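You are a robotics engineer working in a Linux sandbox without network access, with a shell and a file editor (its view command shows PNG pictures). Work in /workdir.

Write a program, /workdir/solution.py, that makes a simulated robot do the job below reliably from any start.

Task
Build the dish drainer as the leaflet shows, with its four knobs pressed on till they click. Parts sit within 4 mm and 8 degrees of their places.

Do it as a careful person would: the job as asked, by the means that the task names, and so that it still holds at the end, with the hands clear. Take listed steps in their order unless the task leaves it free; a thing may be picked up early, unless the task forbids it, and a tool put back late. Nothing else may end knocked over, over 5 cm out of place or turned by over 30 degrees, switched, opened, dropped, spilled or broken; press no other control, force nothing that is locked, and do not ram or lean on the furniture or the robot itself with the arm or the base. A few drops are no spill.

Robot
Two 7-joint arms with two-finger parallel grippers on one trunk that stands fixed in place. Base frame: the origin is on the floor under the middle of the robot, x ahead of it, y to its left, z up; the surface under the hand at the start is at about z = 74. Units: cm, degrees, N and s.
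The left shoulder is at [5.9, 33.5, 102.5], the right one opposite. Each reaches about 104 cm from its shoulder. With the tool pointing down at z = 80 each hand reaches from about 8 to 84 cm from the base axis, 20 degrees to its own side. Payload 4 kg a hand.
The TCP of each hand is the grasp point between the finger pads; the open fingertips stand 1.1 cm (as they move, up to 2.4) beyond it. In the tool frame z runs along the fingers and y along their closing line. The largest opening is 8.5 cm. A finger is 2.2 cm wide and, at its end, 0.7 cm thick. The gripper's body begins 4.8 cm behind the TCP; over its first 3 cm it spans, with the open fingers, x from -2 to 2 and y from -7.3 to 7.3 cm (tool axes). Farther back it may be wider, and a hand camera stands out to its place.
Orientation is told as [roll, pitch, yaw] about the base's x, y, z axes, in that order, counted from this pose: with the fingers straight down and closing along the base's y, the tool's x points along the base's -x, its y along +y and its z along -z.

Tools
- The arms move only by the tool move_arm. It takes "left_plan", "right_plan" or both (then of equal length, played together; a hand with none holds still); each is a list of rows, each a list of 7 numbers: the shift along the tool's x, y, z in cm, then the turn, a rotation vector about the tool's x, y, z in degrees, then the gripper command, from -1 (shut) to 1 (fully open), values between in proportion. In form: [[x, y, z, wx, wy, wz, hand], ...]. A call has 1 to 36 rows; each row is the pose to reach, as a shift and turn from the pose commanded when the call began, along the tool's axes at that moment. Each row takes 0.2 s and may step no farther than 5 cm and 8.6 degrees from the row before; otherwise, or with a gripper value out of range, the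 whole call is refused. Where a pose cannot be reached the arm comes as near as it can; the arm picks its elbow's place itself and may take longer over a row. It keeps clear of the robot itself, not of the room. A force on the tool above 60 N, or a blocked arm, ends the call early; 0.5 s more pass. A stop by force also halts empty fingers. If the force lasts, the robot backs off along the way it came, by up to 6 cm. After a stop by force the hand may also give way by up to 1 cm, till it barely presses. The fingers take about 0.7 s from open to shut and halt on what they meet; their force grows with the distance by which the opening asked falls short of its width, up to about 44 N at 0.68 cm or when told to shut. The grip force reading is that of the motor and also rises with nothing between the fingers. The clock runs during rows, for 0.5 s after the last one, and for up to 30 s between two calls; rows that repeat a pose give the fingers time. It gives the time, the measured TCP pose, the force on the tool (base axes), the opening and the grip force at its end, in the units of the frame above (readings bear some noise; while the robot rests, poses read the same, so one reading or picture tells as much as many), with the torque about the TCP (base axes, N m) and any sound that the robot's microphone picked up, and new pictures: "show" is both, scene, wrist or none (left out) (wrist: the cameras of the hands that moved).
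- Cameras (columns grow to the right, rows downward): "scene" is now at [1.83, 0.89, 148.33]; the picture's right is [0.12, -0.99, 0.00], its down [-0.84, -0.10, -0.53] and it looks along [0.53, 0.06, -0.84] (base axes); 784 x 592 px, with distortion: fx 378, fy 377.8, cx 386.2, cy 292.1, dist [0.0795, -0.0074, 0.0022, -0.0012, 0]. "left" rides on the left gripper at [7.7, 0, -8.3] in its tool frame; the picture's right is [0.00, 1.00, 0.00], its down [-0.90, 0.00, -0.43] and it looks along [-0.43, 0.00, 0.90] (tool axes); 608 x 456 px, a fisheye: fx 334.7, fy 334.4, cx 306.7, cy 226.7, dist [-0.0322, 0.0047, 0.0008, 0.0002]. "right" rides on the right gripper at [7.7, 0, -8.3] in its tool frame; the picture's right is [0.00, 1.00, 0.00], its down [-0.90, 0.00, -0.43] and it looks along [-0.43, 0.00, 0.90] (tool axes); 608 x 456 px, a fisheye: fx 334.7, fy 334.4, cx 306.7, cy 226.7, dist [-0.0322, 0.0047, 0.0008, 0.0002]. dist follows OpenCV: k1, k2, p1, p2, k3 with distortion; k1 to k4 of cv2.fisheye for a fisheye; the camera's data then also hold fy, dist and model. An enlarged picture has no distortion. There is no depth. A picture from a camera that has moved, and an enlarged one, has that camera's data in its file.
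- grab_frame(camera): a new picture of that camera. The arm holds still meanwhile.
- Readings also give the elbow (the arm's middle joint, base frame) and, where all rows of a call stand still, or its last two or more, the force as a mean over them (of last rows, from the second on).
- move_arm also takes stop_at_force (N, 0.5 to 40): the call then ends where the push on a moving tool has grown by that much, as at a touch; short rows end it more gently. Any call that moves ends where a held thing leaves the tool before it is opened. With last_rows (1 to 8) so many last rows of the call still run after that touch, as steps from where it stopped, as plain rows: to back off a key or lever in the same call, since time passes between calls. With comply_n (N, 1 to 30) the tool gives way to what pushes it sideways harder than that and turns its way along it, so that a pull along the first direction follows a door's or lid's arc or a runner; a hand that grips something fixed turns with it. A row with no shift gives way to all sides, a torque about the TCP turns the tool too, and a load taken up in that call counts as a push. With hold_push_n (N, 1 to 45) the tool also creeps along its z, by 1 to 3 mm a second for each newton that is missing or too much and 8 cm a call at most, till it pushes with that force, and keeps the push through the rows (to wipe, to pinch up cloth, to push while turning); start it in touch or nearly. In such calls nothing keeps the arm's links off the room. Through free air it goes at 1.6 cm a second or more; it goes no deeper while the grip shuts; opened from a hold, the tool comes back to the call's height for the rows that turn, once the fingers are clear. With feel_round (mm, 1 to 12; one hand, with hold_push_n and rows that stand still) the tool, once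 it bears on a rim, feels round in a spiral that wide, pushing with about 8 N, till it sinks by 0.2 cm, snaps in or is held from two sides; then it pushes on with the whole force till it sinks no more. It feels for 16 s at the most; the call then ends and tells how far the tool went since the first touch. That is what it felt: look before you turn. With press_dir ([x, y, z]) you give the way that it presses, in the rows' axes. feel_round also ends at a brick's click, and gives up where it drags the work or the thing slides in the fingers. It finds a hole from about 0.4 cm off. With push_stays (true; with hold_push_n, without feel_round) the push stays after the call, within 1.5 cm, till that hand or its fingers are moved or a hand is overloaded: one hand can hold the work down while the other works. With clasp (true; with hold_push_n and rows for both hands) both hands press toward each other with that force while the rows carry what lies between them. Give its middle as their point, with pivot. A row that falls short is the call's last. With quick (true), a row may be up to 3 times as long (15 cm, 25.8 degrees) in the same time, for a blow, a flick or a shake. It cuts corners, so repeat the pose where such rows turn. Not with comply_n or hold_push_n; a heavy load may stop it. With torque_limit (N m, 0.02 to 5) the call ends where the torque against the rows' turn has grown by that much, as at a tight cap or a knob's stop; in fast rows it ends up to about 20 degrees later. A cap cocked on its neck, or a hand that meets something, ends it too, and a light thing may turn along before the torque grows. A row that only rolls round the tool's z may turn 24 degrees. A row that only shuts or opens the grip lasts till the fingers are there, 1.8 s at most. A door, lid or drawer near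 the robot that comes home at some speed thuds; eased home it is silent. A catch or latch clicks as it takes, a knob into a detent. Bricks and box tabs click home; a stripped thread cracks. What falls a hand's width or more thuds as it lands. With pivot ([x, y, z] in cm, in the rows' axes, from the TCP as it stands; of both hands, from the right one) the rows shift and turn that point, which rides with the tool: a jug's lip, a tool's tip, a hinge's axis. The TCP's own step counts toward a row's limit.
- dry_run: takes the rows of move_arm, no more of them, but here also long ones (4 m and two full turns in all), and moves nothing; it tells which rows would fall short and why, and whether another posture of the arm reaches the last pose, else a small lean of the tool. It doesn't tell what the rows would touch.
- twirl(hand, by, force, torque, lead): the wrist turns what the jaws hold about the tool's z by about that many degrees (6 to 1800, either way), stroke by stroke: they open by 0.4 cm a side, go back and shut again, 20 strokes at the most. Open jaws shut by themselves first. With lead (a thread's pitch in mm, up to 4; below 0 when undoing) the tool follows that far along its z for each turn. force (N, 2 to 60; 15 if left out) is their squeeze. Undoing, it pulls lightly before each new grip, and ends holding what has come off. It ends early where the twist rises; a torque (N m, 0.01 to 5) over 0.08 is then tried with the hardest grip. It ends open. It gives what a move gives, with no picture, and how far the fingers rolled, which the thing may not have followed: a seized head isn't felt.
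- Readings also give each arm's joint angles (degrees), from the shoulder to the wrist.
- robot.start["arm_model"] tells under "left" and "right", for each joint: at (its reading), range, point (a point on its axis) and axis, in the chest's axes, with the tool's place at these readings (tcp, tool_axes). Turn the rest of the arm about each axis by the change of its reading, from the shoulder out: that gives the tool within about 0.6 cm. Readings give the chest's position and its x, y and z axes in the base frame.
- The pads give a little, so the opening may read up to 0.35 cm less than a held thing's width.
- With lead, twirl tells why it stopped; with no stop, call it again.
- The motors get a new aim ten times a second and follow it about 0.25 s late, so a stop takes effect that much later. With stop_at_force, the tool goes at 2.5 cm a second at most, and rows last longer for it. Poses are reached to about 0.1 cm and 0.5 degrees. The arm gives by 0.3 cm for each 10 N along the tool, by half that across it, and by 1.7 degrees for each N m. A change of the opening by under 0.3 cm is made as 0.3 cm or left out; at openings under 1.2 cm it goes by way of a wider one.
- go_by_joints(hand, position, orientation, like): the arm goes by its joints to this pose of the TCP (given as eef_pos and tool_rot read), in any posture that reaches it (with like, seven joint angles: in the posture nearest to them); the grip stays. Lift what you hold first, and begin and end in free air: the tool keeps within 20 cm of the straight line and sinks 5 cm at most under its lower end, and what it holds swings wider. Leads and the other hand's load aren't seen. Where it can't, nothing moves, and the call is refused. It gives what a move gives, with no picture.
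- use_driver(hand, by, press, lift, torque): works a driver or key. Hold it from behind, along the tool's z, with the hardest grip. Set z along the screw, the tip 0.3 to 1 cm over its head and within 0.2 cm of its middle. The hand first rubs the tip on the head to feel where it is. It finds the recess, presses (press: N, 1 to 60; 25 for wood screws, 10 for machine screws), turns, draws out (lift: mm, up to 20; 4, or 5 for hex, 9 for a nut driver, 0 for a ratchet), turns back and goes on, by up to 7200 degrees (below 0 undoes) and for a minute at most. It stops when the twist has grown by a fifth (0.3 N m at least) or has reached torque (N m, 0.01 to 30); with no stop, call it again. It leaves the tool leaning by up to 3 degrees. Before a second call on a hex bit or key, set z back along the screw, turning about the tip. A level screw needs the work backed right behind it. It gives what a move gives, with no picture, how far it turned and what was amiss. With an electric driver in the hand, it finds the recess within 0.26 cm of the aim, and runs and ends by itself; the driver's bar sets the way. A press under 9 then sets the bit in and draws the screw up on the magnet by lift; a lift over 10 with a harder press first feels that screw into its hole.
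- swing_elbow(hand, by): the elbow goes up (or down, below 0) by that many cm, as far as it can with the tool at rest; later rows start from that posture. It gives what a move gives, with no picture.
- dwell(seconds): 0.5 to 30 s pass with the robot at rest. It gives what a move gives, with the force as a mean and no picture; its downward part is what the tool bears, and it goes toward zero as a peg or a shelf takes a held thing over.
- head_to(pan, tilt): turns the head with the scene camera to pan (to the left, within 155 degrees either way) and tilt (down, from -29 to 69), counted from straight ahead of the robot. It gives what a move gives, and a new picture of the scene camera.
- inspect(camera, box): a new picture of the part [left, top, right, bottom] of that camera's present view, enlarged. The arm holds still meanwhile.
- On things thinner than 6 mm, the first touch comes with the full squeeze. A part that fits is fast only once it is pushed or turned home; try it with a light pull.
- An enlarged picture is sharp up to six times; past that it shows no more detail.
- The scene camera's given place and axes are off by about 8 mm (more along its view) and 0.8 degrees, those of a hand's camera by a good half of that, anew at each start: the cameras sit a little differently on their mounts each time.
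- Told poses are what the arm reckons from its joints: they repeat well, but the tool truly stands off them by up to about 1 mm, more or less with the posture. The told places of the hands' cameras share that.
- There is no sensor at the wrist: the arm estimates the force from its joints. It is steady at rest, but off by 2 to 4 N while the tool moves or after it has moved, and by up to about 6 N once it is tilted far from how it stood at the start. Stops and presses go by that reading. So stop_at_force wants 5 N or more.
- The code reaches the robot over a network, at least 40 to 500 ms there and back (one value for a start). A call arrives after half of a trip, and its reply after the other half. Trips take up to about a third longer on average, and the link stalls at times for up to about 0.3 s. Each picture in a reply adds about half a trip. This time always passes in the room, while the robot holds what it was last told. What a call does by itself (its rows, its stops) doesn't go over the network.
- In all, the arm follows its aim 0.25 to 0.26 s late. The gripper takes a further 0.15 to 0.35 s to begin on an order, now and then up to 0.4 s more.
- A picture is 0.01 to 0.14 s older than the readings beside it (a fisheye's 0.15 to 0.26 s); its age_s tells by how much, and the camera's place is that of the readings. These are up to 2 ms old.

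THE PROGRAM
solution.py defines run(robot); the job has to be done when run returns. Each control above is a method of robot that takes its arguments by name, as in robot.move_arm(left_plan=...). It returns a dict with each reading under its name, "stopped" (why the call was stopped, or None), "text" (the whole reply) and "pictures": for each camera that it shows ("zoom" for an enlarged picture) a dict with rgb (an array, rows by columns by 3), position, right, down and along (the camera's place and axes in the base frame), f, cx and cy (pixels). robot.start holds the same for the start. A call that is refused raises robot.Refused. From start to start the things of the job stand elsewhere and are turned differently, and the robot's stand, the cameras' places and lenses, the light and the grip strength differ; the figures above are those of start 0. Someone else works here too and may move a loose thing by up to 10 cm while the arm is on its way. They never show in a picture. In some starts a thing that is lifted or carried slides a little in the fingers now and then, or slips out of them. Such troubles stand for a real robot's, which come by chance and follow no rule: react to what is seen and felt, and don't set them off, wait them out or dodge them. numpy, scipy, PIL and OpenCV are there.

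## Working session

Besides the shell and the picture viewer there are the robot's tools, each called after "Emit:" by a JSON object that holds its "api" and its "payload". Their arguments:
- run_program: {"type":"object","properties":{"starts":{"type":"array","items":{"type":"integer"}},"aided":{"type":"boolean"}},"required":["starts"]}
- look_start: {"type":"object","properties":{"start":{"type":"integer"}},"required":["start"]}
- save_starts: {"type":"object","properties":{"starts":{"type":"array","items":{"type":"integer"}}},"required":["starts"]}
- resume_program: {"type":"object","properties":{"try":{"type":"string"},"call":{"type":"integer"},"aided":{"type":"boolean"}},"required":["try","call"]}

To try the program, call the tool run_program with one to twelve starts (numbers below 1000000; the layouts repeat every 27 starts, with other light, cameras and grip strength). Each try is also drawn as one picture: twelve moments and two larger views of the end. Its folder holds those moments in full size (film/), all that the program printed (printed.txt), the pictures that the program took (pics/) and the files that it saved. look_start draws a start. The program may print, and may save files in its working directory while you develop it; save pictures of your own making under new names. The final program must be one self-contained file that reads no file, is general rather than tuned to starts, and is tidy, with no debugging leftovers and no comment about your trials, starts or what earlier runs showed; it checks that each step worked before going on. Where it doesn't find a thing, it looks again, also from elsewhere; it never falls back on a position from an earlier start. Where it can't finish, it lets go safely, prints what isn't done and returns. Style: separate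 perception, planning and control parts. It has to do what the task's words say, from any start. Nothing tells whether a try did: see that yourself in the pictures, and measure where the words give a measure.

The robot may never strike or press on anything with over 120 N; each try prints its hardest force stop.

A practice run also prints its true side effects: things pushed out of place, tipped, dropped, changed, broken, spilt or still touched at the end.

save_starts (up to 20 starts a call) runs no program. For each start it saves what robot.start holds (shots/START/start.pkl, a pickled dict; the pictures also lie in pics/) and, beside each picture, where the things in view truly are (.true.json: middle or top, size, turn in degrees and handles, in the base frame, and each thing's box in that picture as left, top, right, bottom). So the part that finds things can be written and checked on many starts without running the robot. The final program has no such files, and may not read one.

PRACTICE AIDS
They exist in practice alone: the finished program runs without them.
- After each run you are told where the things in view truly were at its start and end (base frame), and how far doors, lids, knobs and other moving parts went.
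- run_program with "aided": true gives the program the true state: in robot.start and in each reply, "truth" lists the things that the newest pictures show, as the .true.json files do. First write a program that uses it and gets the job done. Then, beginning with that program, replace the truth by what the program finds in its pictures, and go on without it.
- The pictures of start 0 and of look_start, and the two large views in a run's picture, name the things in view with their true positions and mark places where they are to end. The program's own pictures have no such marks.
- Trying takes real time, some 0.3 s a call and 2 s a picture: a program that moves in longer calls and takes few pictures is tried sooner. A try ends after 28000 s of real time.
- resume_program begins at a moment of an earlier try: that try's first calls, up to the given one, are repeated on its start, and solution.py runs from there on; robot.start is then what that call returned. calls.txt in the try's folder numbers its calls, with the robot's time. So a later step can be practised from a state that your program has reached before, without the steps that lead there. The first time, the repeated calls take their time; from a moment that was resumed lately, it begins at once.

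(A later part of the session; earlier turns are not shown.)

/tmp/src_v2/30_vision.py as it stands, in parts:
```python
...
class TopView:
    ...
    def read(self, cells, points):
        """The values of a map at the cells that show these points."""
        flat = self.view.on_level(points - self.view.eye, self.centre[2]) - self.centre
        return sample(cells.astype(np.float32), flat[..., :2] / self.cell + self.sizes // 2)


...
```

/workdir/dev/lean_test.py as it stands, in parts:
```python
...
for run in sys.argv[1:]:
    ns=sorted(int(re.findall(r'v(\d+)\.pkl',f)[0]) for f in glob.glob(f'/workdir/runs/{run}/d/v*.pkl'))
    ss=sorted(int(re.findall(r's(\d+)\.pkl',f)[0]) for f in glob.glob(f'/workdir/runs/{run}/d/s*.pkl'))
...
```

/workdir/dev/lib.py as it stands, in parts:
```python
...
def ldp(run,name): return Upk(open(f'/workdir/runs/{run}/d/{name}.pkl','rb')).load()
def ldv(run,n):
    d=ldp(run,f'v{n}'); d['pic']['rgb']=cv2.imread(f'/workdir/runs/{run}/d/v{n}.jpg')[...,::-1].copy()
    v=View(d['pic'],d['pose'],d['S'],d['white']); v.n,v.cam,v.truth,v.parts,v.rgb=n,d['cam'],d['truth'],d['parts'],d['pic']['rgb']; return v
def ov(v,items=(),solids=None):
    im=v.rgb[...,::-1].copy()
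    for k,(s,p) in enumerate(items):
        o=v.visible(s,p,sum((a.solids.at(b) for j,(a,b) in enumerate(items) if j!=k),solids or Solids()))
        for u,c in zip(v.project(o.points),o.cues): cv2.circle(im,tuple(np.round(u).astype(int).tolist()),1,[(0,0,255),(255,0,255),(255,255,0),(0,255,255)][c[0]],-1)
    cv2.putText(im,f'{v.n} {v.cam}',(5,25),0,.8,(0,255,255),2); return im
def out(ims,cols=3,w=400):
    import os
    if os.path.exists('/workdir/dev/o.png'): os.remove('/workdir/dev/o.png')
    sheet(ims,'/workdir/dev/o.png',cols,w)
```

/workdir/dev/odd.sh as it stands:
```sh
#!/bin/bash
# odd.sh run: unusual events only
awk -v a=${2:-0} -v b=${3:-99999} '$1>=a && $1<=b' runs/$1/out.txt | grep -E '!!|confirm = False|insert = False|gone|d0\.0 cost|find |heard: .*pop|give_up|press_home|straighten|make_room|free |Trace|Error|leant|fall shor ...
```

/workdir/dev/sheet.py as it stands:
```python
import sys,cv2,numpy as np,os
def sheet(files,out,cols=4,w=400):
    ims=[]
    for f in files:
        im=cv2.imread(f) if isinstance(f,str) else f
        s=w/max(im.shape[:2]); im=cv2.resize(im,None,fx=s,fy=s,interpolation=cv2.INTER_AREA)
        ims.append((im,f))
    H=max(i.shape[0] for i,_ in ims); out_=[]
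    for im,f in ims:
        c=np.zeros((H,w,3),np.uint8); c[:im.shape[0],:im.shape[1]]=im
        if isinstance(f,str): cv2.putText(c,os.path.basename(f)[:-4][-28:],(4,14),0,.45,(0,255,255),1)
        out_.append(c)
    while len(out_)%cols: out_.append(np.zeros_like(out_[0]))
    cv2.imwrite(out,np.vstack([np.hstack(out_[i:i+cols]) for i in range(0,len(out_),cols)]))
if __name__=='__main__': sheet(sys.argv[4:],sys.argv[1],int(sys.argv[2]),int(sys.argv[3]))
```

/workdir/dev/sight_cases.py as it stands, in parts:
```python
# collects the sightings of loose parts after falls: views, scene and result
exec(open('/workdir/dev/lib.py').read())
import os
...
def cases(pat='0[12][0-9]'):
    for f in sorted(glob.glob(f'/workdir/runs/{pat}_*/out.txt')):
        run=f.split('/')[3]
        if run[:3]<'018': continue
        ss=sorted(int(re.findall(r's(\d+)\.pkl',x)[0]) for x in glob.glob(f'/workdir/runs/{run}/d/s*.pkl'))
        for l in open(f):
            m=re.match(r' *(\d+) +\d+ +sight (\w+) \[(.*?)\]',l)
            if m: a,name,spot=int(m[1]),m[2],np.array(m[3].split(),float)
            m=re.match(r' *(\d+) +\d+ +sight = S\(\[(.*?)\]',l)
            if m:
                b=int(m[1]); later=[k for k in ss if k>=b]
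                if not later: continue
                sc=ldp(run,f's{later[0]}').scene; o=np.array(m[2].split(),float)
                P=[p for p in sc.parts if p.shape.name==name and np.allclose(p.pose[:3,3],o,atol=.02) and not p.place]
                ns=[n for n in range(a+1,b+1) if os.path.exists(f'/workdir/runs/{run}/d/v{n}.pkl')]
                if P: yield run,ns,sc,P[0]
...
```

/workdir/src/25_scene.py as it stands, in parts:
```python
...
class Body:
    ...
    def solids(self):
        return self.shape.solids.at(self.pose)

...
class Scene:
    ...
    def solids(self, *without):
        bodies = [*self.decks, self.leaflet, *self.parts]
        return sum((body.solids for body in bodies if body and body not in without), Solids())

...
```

```bash
cd /workdir; for s in 114 125 130 110 111; do echo "== $s"; dev/odd.sh 021_start$s | tail -7; done; for s in 115 132; do echo "== $s"; dev/odd.sh 021_start$s | head -34 | cut -c1-140; done; cat > dev/ends.py <<'P'
# ends.py RUN...: the last hand picture of each run, with the parts as the program has them
exec(open('/workdir/dev/lib.py').read())
ims=[]
for run in sys.argv[1:]:
    ns=sorted((int(re.findall(r'v(\d+)\.pkl',x)[0]) for x in glob.glob(f'/workdir/runs/{run}/d/v*.pkl')),reverse=True)
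    s=max(int(re.findall(r's(\d+)\.pkl',x)[0]) for x in glob.glob(f'/workdir/runs/{run}/d/s*.pkl')); sc=ldp(run,f's{s}').scene
    for n in [n for n in ns if ldp(run,f'v{n}')['cam']!='scene'][:2][::-1]:
        im=ov(ldv(run,n),[(p.shape,p.pose) for p in sc.parts if not p.place],sc.solids(*[p for p in sc.parts if not p.place])); cv2.putText(im,run,(5,55),0,.8,(0,255,255),2); ims.append(im)
out(ims,4,380)
P
python dev/ends.py 021_start{114,125,130,110,111}
```

```text
== 114
 105 210 !! DROP at [61.32 10.75 89. ] 0.75
 113 223 find hoop [61.36 10.75 80.78]
 355 682 !! DROP at [55.07 -7.56 86.73] 0.65
 368 700 find post [55.11 -7.53 80.4 ]
 412 902 free post [ 48.62 -10.69 74.58] tilt 85.8 [err [-7.48 -1.89 -4.42] t0]
 412 909 free !! Stuck a post lies where no hand can take it
== 125
 129 263 !! DROP at [56.34 18.48 89.07] 0.55
 137 279 find hoop [56.35 18.46 81.74]
 201 553 free hoop [46.37 27.01 74.47] tilt 89.0 [err [-11.33 10.11 -1.63] t90]
 201 568 free !! Stuck a hoop lies where no hand can take it
== 130
 147 324 !! DROP at [49.09 13.58 94.26] 0.62
 156 370 find hoop [49.09 13.58 79.56]
 198 559 free hoop [38.76 24.05 74.8 ] tilt 90.5 [err [-13.14 10.85 -1.4 ] t72]
 198 567 free !! Stuck a hoop lies where no hand can take it
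== 110
 302 530 find post [57.74 21.04 82.52]
 357 617 !! DROP at [ 34.85 -10.16 86.86] 0.08
 368 630 find post [ 34.9 -10.29 80.19]
 402 711 free post [60.42 27.15 74.73] tilt 90.0 [err [-0.08 -0.05 -0.07] t90]
 402 717 carry Leg(post [60.42 27.15 74.73] tilt 90.0 [err [-0.08 -0.05 -0.07] t90] left grip M0.8 tilt 0/0 -> [ 37.93 -13.75 75.92] d0.0 cost 6.0)
 463 811 free post [35.07 -2.64 74.73] tilt 90.0 [err [ 0.07 -0.04 -0.07] t90]
 463 823 free !! Stuck a post lies where no hand can take it
== 111
 328 665 !! DROP at [ 50.75 -16.58 86.88] 0.24
 342 687 find post [ 50.73 -16.58 80.15]
 397 843 free post [ 39. -15.72 74.53] tilt 89.7 [err [-11.8 0.78 -5.67] t0]
 397 854 free !! Stuck a post lies where no hand can take it
== 115
 215 434 !! DROP at [53.9 11.98 94.83] 0.54
 225 520 find cup [53.88 11.99 87.81]
 268 669 straighten hoop [51.25 15.51 79.59] tilt 8.0 [err [-0.05 0.11 -0.11] t8] placed
 280 702 straighten hoop [50.99 11.21 79.59] tilt 8.0 [err [-0.01 -0.09 -0.11] t8] placed
 551 1198 confirm = False knob [ 53.43 -19.68 76.1 ] [err [ 9.93 17.52 1.2 ] t0] knob [ 0.02 0.17 -0. -0. 0. 0. ] sup 0.04 seen 1.2
 552 1199 carry !! Mishap the knob is not where it was
 562 1219 examine = gone
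 562 1219 find knob [ 53.43 -19.68 76.1 ]
 592 1269 !! DROP at [44.81 17.03 89.24] 0.77
 604 1297 find knob [44.83 17.05 76.61]
 615 1368 free knob [44.77 17.06 76.51] [err [9.17 6.86 1.61] t0]
 615 1385 carry Leg(knob [44.77 17.06 76.51] [err [9.17 6.86 1.61] t0] right grip M6.5 tilt 60/30 -> [ 36.32 -23.08 76.29] d0.0 cost 16.1)
 631 1429 confirm = False knob [44.75 17.01 76.5 ] [err [9.15 6.81 1.6 ] t0] knob [0. 0. 0. 0. 0. 0.] sup 0.00 seen 0.0
 632 1430 carry !! Mishap the knob is not where it was
 645 1462 free knob [44.87 17.06 76.51] [err [9.27 6.86 1.61] t0]
 645 1478 carry Leg(knob [44.87 17.06 76.51] [err [9.27 6.86 1.61] t0] right grip M6.5 tilt 60/30 -> [ 36.32 -23.08 76.29] d0.0 cost 16.1)
 657 1511 confirm = False knob [44.75 17.02 76.49] [err [9.15 6.82 1.59] t0] knob [0. 0. 0. 0. 0. 0.] sup 0.00 seen 0.0
 658 1512 carry !! Mishap the knob is not where it was
 671 1544 free knob [44.88 17.06 76.51] [err [9.28 6.86 1.61] t0]
 671 1560 carry Leg(knob [44.88 17.06 76.51] [err [9.28 6.86 1.61] t0] right grip M6.5 tilt 60/30 -> [ 36.32 -23.08 76.29] d0.0 cost 16.1)
 683 1595 confirm = False knob [44.8 17.03 76.49] [err [9.2 6.83 1.59] t0] knob [0. 0. 0. 0. 0. 0.] sup 0.00 seen 0.0
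 684 1596 carry !! Mishap the knob is not where it was
 697 1636 free knob [44.87 17.06 76.51] [err [9.27 6.86 1.61] t0]
 697 1651 carry Leg(knob [44.87 17.06 76.51] [err [9.27 6.86 1.61] t0] right grip M5.8 tilt 60/30 -> [ 36.32 -23.08 76.29] d0.0 cost 15.2)
 709 1687 confirm = False knob [44.8 17.05 76.5 ] [err [9.2 6.85 1.6 ] t0] knob [0. 0. 0. 0. 0. 0.] sup 0.00 seen 0.0
 710 1689 carry !! Mishap the knob is not where it was
 723 1728 free knob [44.86 17.05 76.51] [err [9.26 6.85 1.61] t0]
 723 1741 carry Leg(knob [44.86 17.05 76.51] [err [9.26 6.85 1.61] t0] right grip M5.8 tilt 60/30 -> [ 36.32 -23.08 76.29] d0.0 cost 15.2)
 735 1777 confirm = False knob [44.78 17.05 76.5 ] [err [9.18 6.85 1.6 ] t0] knob [0. 0. 0. 0. 0. 0.] sup 0.00 seen 0.0
 736 1778 carry !! Mishap the knob is not where it was
 749 1811 free knob [44.88 17.07 76.51] [err [9.28 6.87 1.61] t0]
 749 1825 carry Leg(knob [44.88 17.07 76.51] [err [9.28 6.87 1.61] t0] right grip M5.8 tilt 60/30 -> [ 36.32 -23.08 76.29] d0.0 cost 15.2)
 761 1857 confirm = False knob [44.74 17.07 76.5 ] [err [9.14 6.87 1.6 ] t0] knob [0. 0. 0. 0. 0. 0.] sup 0.00 seen 0.0
 762 1859 carry !! Mishap the knob is not where it was
== 132
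 83 156 !! DROP at [47.25 33.64 89.17] 0.11
 95 173 find hoop [47.24 33.61 80.25]
 277 490 !! DROP at [52. 3.76 94.95] 0.76
 287 557 find cup [51.95 3.8 80.74]
 322 623 straighten hoop [54.83 8.13 79.56] tilt 8.0 [err [ 0.03 0.03 -0.14] t8] placed
 484 866 !! DROP at [ 55.08 -31.79 83.66] 0.10
 495 879 find rail [ 55.05 -31.79 76.56]
 625 1127 !! DROP at [50.57 4.59 88.48] 0.58
 636 1166 find knob [50.61 4.62 76.5 ]
 669 1284 free knob [50.73 4.64 76.47] [err [-12.47 -18.26 -8.83] t0]
 669 1329 carry Leg(cup [51.62 0.11 79.82] [err [0.02 0.01 0.02] t0] placed left grip 0 tilt 0/0 -> [39.5 18. 73.97] d0.0 cost 4.5)
 676 1362 carry !! Mishap the fingers met something on their way
 687 1384 free knob [50.73 4.64 76.47] [err [-12.47 -18.26 -8.83] t0]
 687 1427 carry Leg(cup [51.62 0.11 79.82] [err [0.02 0.01 0.02] t0] placed right grip 0 tilt 0/0 -> [39.5 18. 73.97] d0.0 cost 4.5)
 696 1461 carry !! Mishap the fingers met something on their way
 709 1487 free knob [50.73 4.64 76.47] [err [-12.47 -18.26 -8.83] t0]
 709 1526 carry Leg(cup [51.62 0.11 79.82] [err [0.02 0.01 0.02] t0] placed left grip 0 tilt 0/0 -> [39.5 18. 73.97] d0.0 cost 4.5)
 716 1565 carry !! Mishap the fingers met something on their way
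 727 1591 free knob [50.73 4.64 76.47] [err [-12.47 -18.16 -8.83] t0]
 727 1628 carry Leg(cup [51.62 0.11 79.82] [err [0.02 0.01 0.02] t0] placed right grip 0 tilt 0/0 -> [39.5 18. 73.97] d0.0 cost 4.5)
 734 1668 carry !! Mishap the fingers met something on their way
 747 1696 free knob [50.73 4.64 76.47] [err [-12.47 -18.26 -8.83] t0]
 747 1732 carry Leg(cup [51.62 0.11 79.82] [err [0.02 0.01 0.02] t0] placed left grip 0 tilt 0/0 -> [39.5 18. 73.97] d0.0 cost 4.5)
 754 1766 carry !! Mishap the fingers met something on their way
 765 1788 free knob [50.73 4.64 76.47] [err [-12.47 -18.26 -8.83] t0]
 765 1827 carry Leg(cup [51.62 0.11 79.82] [err [0.02 0.01 0.02] t0] placed right grip 0 tilt 0/0 -> [39.5 18. 73.97] d0.0 cost 4.6)
 773 1862 carry !! Mishap the fingers met something on their way
 786 1890 free knob [50.73 4.64 76.47] [err [-12.47 -18.26 -8.83] t0]
 786 1935 carry Leg(cup [51.62 0.11 79.82] [err [0.02 0.01 0.02] t0] placed left grip 0 tilt 0/0 -> [39.5 18. 73.97] d0.0 cost 4.6)
 793 1969 > move_arm {} [51.57, 0.2, 88.53] [-0.6, 0.0, 0.3] ['left hand out of reach, approached as far as the arm can: row 17 (row 17: joi
 794 1971 > move_arm {} [51.62, 0.25, 88.53] [-0.4, 0.0, -0.1] ['left hand out of reach, approached as far as the arm can: row 1 (row 1: joi
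 795 1972 > move_arm {'stop_at_force': 10} [51.59, 0.3, 88.21] [-1.0, 0.1, 0.2] ['left hand out of reach, approached as far as the arm can: 
 796 1972 > move_arm {} [51.33, 0.28, 91.7] [-0.9, -0.2, -0.2] ['left hand out of reach, approached as far as the arm can: row 2 (row 2: joi
 796 1972 carry !! Mishap the fingers met something on their way
```

View /workdir/dev/o.png

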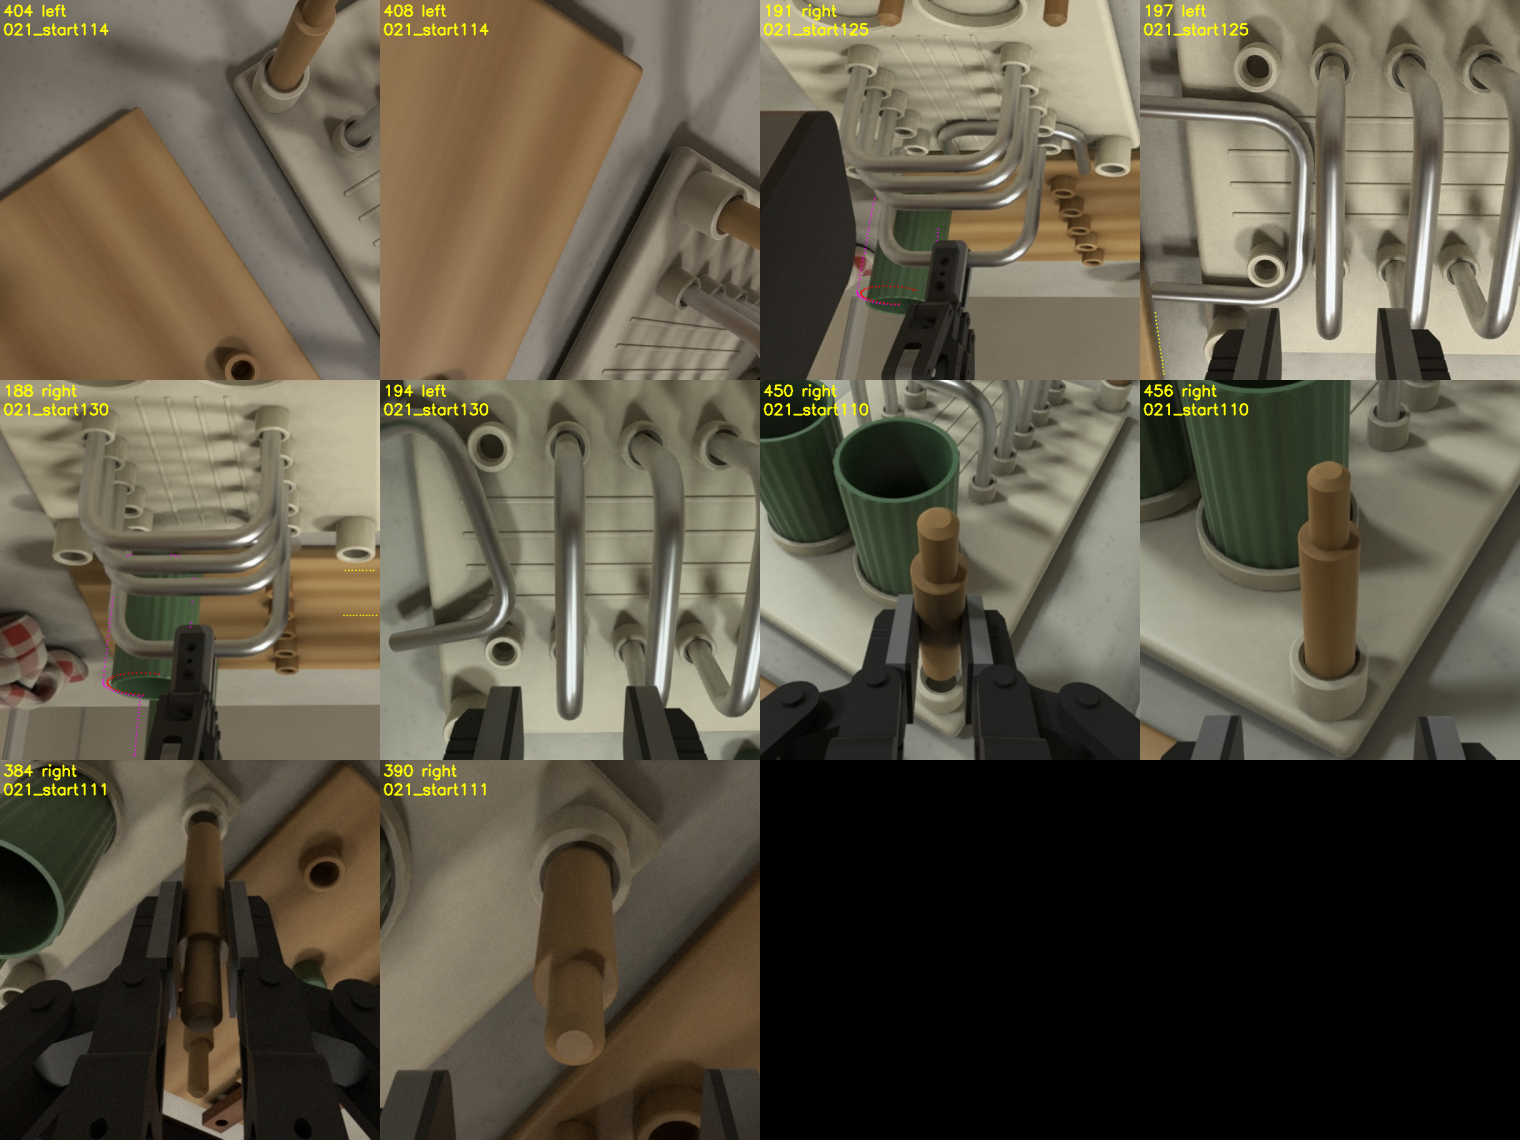

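```bash
cd /workdir; f(){ echo "== $1"; awk -v a=$2 -v b=$3 '$1>=a && $1<=b' runs/021_start$1/out.txt | grep -E 'sight|locate|find' | sed -E 's/ +/ /g; s/(locate.*\) )S\(.*\) S\(.*/\1/; s/ seen [0-9.]+//g' | cut -c1-150; }; f 125 137 170; f 130 156 185; f 114 368 412; f 111 342 370
```

```text
== 125
 137 279 find hoop [56.35 18.46 81.74]
 138 281 sight hoop [56.35 18.46 81.74]
 144 296 locate = hoop 2 views [143, 144] S([61.12 18.23 75.31] up [ 0.12 0.99 -0.06] sup 0.55 ev 29) 
 144 302 locate = hoop 72 views [143, 144] S([56.28 22.56 78.5 ] up [-0.73 0.02 0.69] sup 0.39 ev 12) 
 144 304 locate = hoop 2 views [143, 144] S([60.99 18.03 75.66] up [ 0.14 0.99 -0.05] sup 0.57 ev 47) 
 144 306 locate = hoop 2 views [143, 144] S([54.48 17.78 77.02] up [ 0.11 0.99 -0.05] sup 0.40 ev 17) 
 144 308 locate = hoop 2 views [143, 144] S([54.61 22.47 80.72] up [0.01 0.02 1. ] sup 0.36 ev 4) 
 144 311 locate = hoop 2 views [143, 144] S([54.64 22.43 82.74] up [0.03 0.03 1. ] sup 0.39 ev 9) 
 144 315 locate = hoop 72 views [143, 144] S([57.73 22.63 80.27] up [-0.44 0.03 0.9 ] sup 0.34 ev -2) 
 144 321 locate = hoop 72 views [143, 144] S([51.54 22.24 88.27] up [-0.53 0.03 -0.85] sup 0.35 ev 1) 
 144 327 locate = hoop 72 views [143, 144] S([52.16 22.1 90.77] up [ 0.58 -0.02 -0.81] sup 0.38 ev 9) 
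 144 332 locate = hoop 72 views [143, 144] S([50.6 21.98 92.5 ] up [ 0.63 -0.04 -0.77] sup 0.40 ev 12) 
 147 365 sight = S([58.13 14.01 76.09] up [-0. 1. 0.] sup 0.46 ev 57)
 147 365 sight hoop [54.75 29.75 75.5 ]
 151 380 locate = hoop 2 views [150, 151] S([50.39 27.43 75.4 ] up [-0. 1. -0.09] sup 0.46 ev 16) 
 151 389 locate = hoop 72 views [150, 151] S([55.78 23.59 79.71] up [-0.86 0.19 0.47] sup 0.37 ev 5) 
 151 394 locate = hoop 2 views [150, 151] S([60.07 19.62 75.5 ] up [ 0.04 -0.26 0.96] sup 0.38 ev 9) 
 151 397 locate = hoop 2 views [150, 151] S([59.33 19.9 76.68] up [-0.09 0.26 0.96] sup 0.28 ev -24) 
 151 401 locate = hoop 2 views [150, 151] S([52.28 37.39 82.55] up [ 0.02 -0.15 0.99] sup 0.13 ev -28) 
 151 404 locate = hoop 2 views [150, 151] S([51.05 31.69 86.26] up [ 0.28 -0.03 0.96] sup 0.27 ev -15) 
 151 412 locate = hoop 72 views [150, 151] S([57.84 22.43 86.16] up [ 0.08 0.26 -0.96] sup 0.36 ev 3) 
 151 417 locate = hoop 72 views [150, 151] S([54.44 21.86 83.19] up [-0.94 -0.31 0.11] sup 0.36 ev 3) 
 151 423 locate = hoop 72 views [150, 151] S([56.99 25.76 90.82] up [ 0.51 -0.19 -0.84] sup 0.44 ev 22) 
 151 431 locate = hoop 72 views [150, 151] S([54.82 26.16 93.16] up [-0.59 0.19 -0.78] sup 0.45 ev 20) 
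 154 468 sight = S([50.38 27.13 74.4 ] up [-0.01 1. 0.02] sup 0.89 ev 75)
== 130
 156 370 find hoop [49.09 13.58 79.56]
 157 372 sight hoop [49.09 13.58 79.56]
 163 388 locate = hoop 2 views [162, 163] S([50.86 16.86 75.34] up [-0.01 1. 0.01] sup 0.65 ev 51) 
 163 395 locate = hoop 72 views [162, 163] S([50.83 16.82 73.24] up [-0.13 0.84 0.52] sup 0.59 ev 72) 
 163 398 locate = hoop 2 views [162, 163] S([50.84 16.95 75.53] up [-0.07 1. -0.06] sup 0.62 ev 43) 
 163 400 locate = hoop 2 views [162, 163] S([50.3 16.87 76.58] up [-0.08 1. -0.03] sup 0.50 ev 48) 
 163 404 locate = hoop 2 views [162, 163] S([49.8 16.99 77.49] up [-0.07 1. -0.07] sup 0.40 ev 18) 
 163 407 locate = hoop 2 views [162, 163] S([47.17 13.99 81.68] up [0.21 0.98 0.03] sup 0.26 ev -26) 
 163 417 locate = hoop 72 views [162, 163] S([50.46 16.84 75. ] up [-0.12 0.97 0.21] sup 0.56 ev 72) 
 163 429 locate = hoop 72 views [162, 163] S([46.31 17.28 85.99] up [ 0.4 0.06 -0.91] sup 0.38 ev 8) 
 163 439 locate = hoop 72 views [162, 163] S([46.36 17.06 87.99] up [ 0.24 0.06 -0.97] sup 0.38 ev 8) 
 163 447 locate = hoop 72 views [162, 163] S([49.38 18.15 88.68] up [ 0.99 0.1 -0.12] sup 0.26 ev -14) 
 166 477 sight = S([50.61 16.66 74.98] up [-0.11 0.96 0.25] sup 0.60 ev 122)
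 166 477 sight hoop [47.25 25.25 75.44]
 170 490 locate = hoop 2 views [169, 170] S([42.75 24.01 74.8 ] up [ 0. 1. -0.01] sup 0.91 ev 52) 
 173 506 sight = S([42.78 23.97 74.84] up [ 0.02 1. -0.01] sup 0.88 ev 81)
== 114
 368 700 find post [55.11 -7.53 80.4 ]
 369 702 sight post [55.11 -7.53 80.4 ] 8.063595560468865
 373 709 locate = post 2 views [372, 373] S([ 43.64 -10.71 74.55] up [1. 0. 0.01] sup 0.64 ev 38) 
 376 715 sight = S([ 43.64 -10.74 74.21] up [1. 0. 0.07] sup 0.53 ev 32)
 376 715 sight post [ 62.75 -11.5 75.43] 8.063595560468865
 380 722 locate = post 2 views [379, 380] S([ 64.54 -10.63 74.98] up [-0.99 -0.03 0.11] sup 0.38 ev 6) 
 380 724 locate = post 12 views [379, 380] S([58.42 -9.06 76.28] up [0.39 0. 0.92] sup 0.40 ev 15) 
 380 727 locate = post 2 views [379, 380] S([63.84 -9.47 80.54] up [ 1. 0.02 -0.07] sup 0.32 ev -8) 
 380 729 locate = post 2 views [379, 380] S([57.25 -9.54 80.41] up [ 0.99 0.06 -0.08] sup 0.42 ev 17) 
 380 732 locate = post 2 views [379, 380] S([57.21 -9.62 80.63] up [ 0.98 -0.04 0.18] sup 0.45 ev 22) 
 380 733 locate = post 2 views [379, 380] S([58.34 -9.8 82.34] up [1. 0.02 0.04] sup 0.44 ev 20) 
 380 735 locate = post 2 views [379, 380] S([ 58.13 -11.02 88.74] up [ 0.98 -0.18 -0.11] sup 0.55 ev 35) 
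 380 737 locate = post 12 views [379, 380] S([58.7 -9.26 77.94] up [ 0.67 -0.08 0.74] sup 0.48 ev 29) 
 380 738 locate = post 12 views [379, 380] S([66.16 -9.75 81.36] up [0.6 0.03 0.8 ] sup 0.59 ev 39) 
 380 741 locate = post 12 views [379, 380] S([64.48 -9.86 83.89] up [ 0.69 -0.03 0.72] sup 0.61 ev 46) 
 380 743 locate = post 12 views [379, 380] S([ 60.14 -10. 84.11] up [ 0.31 -0.01 0.95] sup 0.48 ev 24) 
 380 744 locate = post 12 views [379, 380] S([62.15 -8.59 85.53] up [0.44 0.1 0.89] sup 0.53 ev 26) 
 383 757 sight post [ 51.75 -14. 75.43] 8.063595560468865
 387 764 locate = post 2 views [386, 387] S([54.79 -9.78 77.4 ] up [1. 0.02 0.03] sup 0.33 ev -5) 
 387 766 locate = post 12 views [386, 387] S([ 49.99 -15.11 83.74] up [ 0.24 -0.14 -0.96] sup 0.46 ev 23) 
 387 768 locate = post 2 views [386, 387] S([50.13 -8.23 78.65] up [-0.02 -0.05 1. ] sup 0.40 ev 10) 
 387 770 locate = post 2 views [386, 387] S([ 46.52 -22.26 81.54] up [ 1. 0.01 -0.05] sup 0.41 ev 11) 
 387 771 locate = post 2 views [386, 387] S([ 46.6 -22.23 81.68] up [0.99 0. 0.1 ] sup 0.39 ev 7) 
 387 773 locate = post 2 views [386, 387] S([ 45.1 -19.97 85.34] up [-0.04 -0.31 0.95] sup 0.53 ev 13) 
 387 775 locate = post 12 views [386, 387] S([54.06 -9.97 77.57] up [0.37 0.04 0.93] sup 0.28 ev -21) 
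 387 777 locate = post 12 views [386, 387] S([ 50.14 -14.18 79.04] up [0.2 0.08 0.98] sup 0.38 ev 9) 
 387 778 locate = post 12 views [386, 387] S([ 49.11 -23.63 82.45] up [0.17 0.31 0.93] sup 0.28 ev -12) 
 387 780 locate = post 12 views [386, 387] S([ 48.19 -22.27 83.98] up [0.39 0.38 0.84] sup 0.29 ev -10) 
 390 794 sight post [62. -4.25 75.43] 8.063595560468865
 394 802 locate = post 2 views [393, 394] S([65.84 -8.18 74.08] up [0.99 0.04 0.1 ] sup 0.27 ev -19) 
 394 806 locate = post 12 views [393, 394] S([57.99 -7.45 75.67] up [0.07 0.02 1. ] sup 0.40 ev 15) 
 394 808 locate = post 2 views [393, 394] S([56.64 -7.39 88.17] up [ 0.09 0.03 -1. ] sup 0.25 ev -23) 
 394 810 locate = post 2 views [393, 394] S([57.42 -8.15 81.23] up [1. 0.09 0. ] sup 0.37 ev 5) 
 394 812 locate = post 2 views [393, 394] S([57.39 -9.62 82.36] up [ 1. -0.02 -0.01] sup 0.35 ev 1) 
 394 814 locate = post 2 views [393, 394] S([57.82 -7.93 83.76] up [ 0.98 -0.04 0.18] sup 0.39 ev 9) 
 394 817 locate = post 2 views [393, 394] S([57.03 -7.92 87.47] up [ 0.99 0.03 -0.1 ] sup 0.34 ev -1) 
 394 820 locate = post 12 views [393, 394] S([60.36 -8.12 77.74] up [0.22 0.16 0.96] sup 0.38 ev 7) 
 394 822 locate = post 12 views [393, 394] S([ 63.69 -12.84 79.78] up [ 0.09 -0.34 0.94] sup 0.55 ev 33) 
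 394 823 locate = post 12 views [393, 394] S([65.14 -8.02 82.88] up [ 0.66 -0.14 0.73] sup 0.43 ev 18) 
 394 825 locate = post 12 views [393, 394] S([59.82 -8.09 82.34] up [0.16 0.16 0.97] sup 0.34 ev -2) 
 394 827 locate = post 12 views [393, 394] S([65.09 -6.07 87.87] up [ 0.73 -0.09 0.68] sup 0.33 ev -7) 
 397 841 sight post [67.25 29.25 75.43] 8.063595560468865
 405 853 locate = post 2 views [404, 405] S([72.35 30.05 75.11] up [1. 0.08 0. ] sup 0.40 ev 10) 
 405 855 locate = post 12 views [404, 405] S([66.84 23.37 76.91] up [ 0.36 -0.24 0.9 ] sup 0.24 ev -32) 
 405 857 locate = post 2 views [404, 405] S([57.4 23.74 78.39] up [-1. 0.09 -0.01] sup 0.38 ev 8) 
 405 859 locate = post 2 views [404, 405] S([60.22 23.76 78.61] up [ 0.99 -0.04 -0.09] sup 0.36 ev 2) 
 405 861 locate = post 2 views [404, 405] S([59.38 24.85 81.72] up [ 1. -0. -0.02] sup 0.33 ev -6) 
 405 863 locate = post 2 views [404, 405] S([59.05 26.81 82.1 ] up [ 1. -0.01 0.07] sup 0.29 ev -17) 
 405 865 locate = post 2 views [404, 405] S([69.09 29.14 86.84] up [ 0.98 -0. 0.18] sup 0.16 ev -36) 
 405 867 locate = post 12 views [404, 405] S([66.94 24.38 79.19] up [ 0.63 -0.16 0.76] sup 0.24 ev -32) 
 405 868 locate = post 12 views [404, 405] S([66.72 24.54 80.1 ] up [ 0.53 -0.18 0.83] sup 0.27 ev -25) 
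 405 870 locate = post 12 views [404, 405] S([62.56 27.62 89.78] up [-0.47 -0.19 -0.86] sup 0.22 ev -32) 
 405 872 locate = post 12 views [404, 405] S([62.5 28.83 86.1 ] up [ 0.39 -0.18 0.9 ] sup 0.28 ev -19) 
 405 874 locate = post 12 views [404, 405] S([61.77 29.65 94. ] up [-0.74 0.02 -0.68] sup 0.33 ev -6) 
 408 890 sight = S([73.02 30.16 74.86] up [ 1. 0.08 -0. ] sup 0.51 ev 40)
== 111
 342 687 find post [ 50.73 -16.58 80.15]
 343 689 sight post [ 50.73 -16.58 80.15] 8.063595560468865
 347 699 locate = post 2 views [346, 347] S([ 60.98 -15.68 74.99] up [-1. -0. -0.02] sup 0.48 ev 19) 
 347 704 locate = post 12 views [346, 347] S([ 52.03 -18.45 84.26] up [-0.17 -0.02 -0.98] sup 0.32 ev -3) 
 347 707 locate = post 2 views [346, 347] S([ 52.65 -15.84 75.3 ] up [-0.99 -0. 0.11] sup 0.36 ev 2) 
 347 709 locate = post 2 views [346, 347] S([ 52.25 -14.32 82.45] up [ 0.95 0. -0.31] sup 0.44 ev 23) 
 347 710 locate = post 2 views [346, 347] S([ 51.67 -16.68 82.15] up [ 1. -0. -0.02] sup 0.35 ev 1) 
 347 712 locate = post 2 views [346, 347] S([ 51.16 -24.04 82.21] up [ 0.09 -0.24 0.97] sup 0.38 ev 5) 
 347 713 locate = post 2 views [346, 347] S([ 44.03 -15.13 89.47] up [ 0.98 0.05 -0.2 ] sup 0.39 ev 8) 
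 347 715 locate = post 12 views [346, 347] S([ 46.81 -18.64 76.3 ] up [ 0.01 -0.03 1. ] sup 0.41 ev 15) 
 347 717 locate = post 12 views [346, 347] S([ 51.08 -18.25 88.2 ] up [ 0.23 0.07 -0.97] sup 0.43 ev 14) 
 347 719 locate = post 12 views [346, 347] S([ 53.37 -17.58 80.05] up [0.28 0.03 0.96] sup 0.54 ev 38) 
 347 720 locate = post 12 views [346, 347] S([ 52.29 -22.58 83.41] up [ 0.1 -0.23 0.97] sup 0.58 ev 36) 
 347 722 locate = post 12 views [346, 347] S([ 50.84 -15.28 87.88] up [0.41 0.04 0.91] sup 0.64 ev 42) 
 350 738 sight = S([ 51.09 -15.74 74.62] up [ 1. -0. 0.01] sup 0.51 ev 28)
 350 738 sight post [ 56.75 -12.25 75.46] 8.063595560468865
 354 747 locate = post 2 views [353, 354] S([ 63.66 -15.74 75. ] up [ 1. -0. -0.09] sup 0.65 ev 33) 
 357 753 sight = S([ 55.36 -17.68 74.91] up [ 1. 0. -0.] sup 0.40 ev 9)
 357 753 sight post [ 43.75 -17.25 75.46] 8.063595560468865
 361 761 locate = post 2 views [360, 361] S([ 34.12 -15.73 74.54] up [1. 0.03 0.05] sup 0.49 ev 23) 
 361 763 locate = post 12 views [360, 361] S([ 37.81 -15.14 84.89] up [ 0.39 -0.2 -0.9 ] sup 0.35 ev -1) 
 361 765 locate = post 2 views [360, 361] S([ 49.13 -15.96 75.37] up [1. 0. 0.04] sup 0.33 ev -6) 
 361 767 locate = post 2 views [360, 361] S([ 51.9 -19.49 79.97] up [0.23 0.01 0.97] sup 0.31 ev -8) 
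 361 768 locate = post 2 views [360, 361] S([ 42.57 -14.48 82.34] up [ 1. -0. -0.05] sup 0.28 ev -19) 
 361 770 locate = post 2 views [360, 361] S([ 51. -13.93 84.99] up [ 1. -0. -0.02] sup 0.34 ev -3) 
 361 772 locate = post 12 views [360, 361] S([48.41 -6.19 77.37] up [ 0.21 -0.4 0.89] sup 0.28 ev -12) 
 361 774 locate = post 12 views [360, 361] S([ 42.75 -19.35 88.29] up [ 0.31 -0.1 -0.95] sup 0.30 ev -12) 
 361 776 locate = post 12 views [360, 361] S([ 47.29 -17.42 90.51] up [-0.16 0.11 -0.98] sup 0.29 ev -12) 
 361 779 locate = post 12 views [360, 361] S([ 47.24 -18.05 92.4 ] up [-0.29 -0.23 -0.93] sup 0.47 ev 18) 
 364 791 sight = S([ 34. -15.75 74.5 ] up [1. 0.03 0.01] sup 0.65 ev 56)
```

```bash
cd /workdir; python - <<'P'
exec(open('/workdir/dev/lib.py').read())
out([ov(ldv('021_start'+r,n)) for r,ns in (('125',(143,144,147)),('114',(372,373,376)),('111',(346,347,350))) for n in ns],3,420)
P
```

```text
(no output)
```

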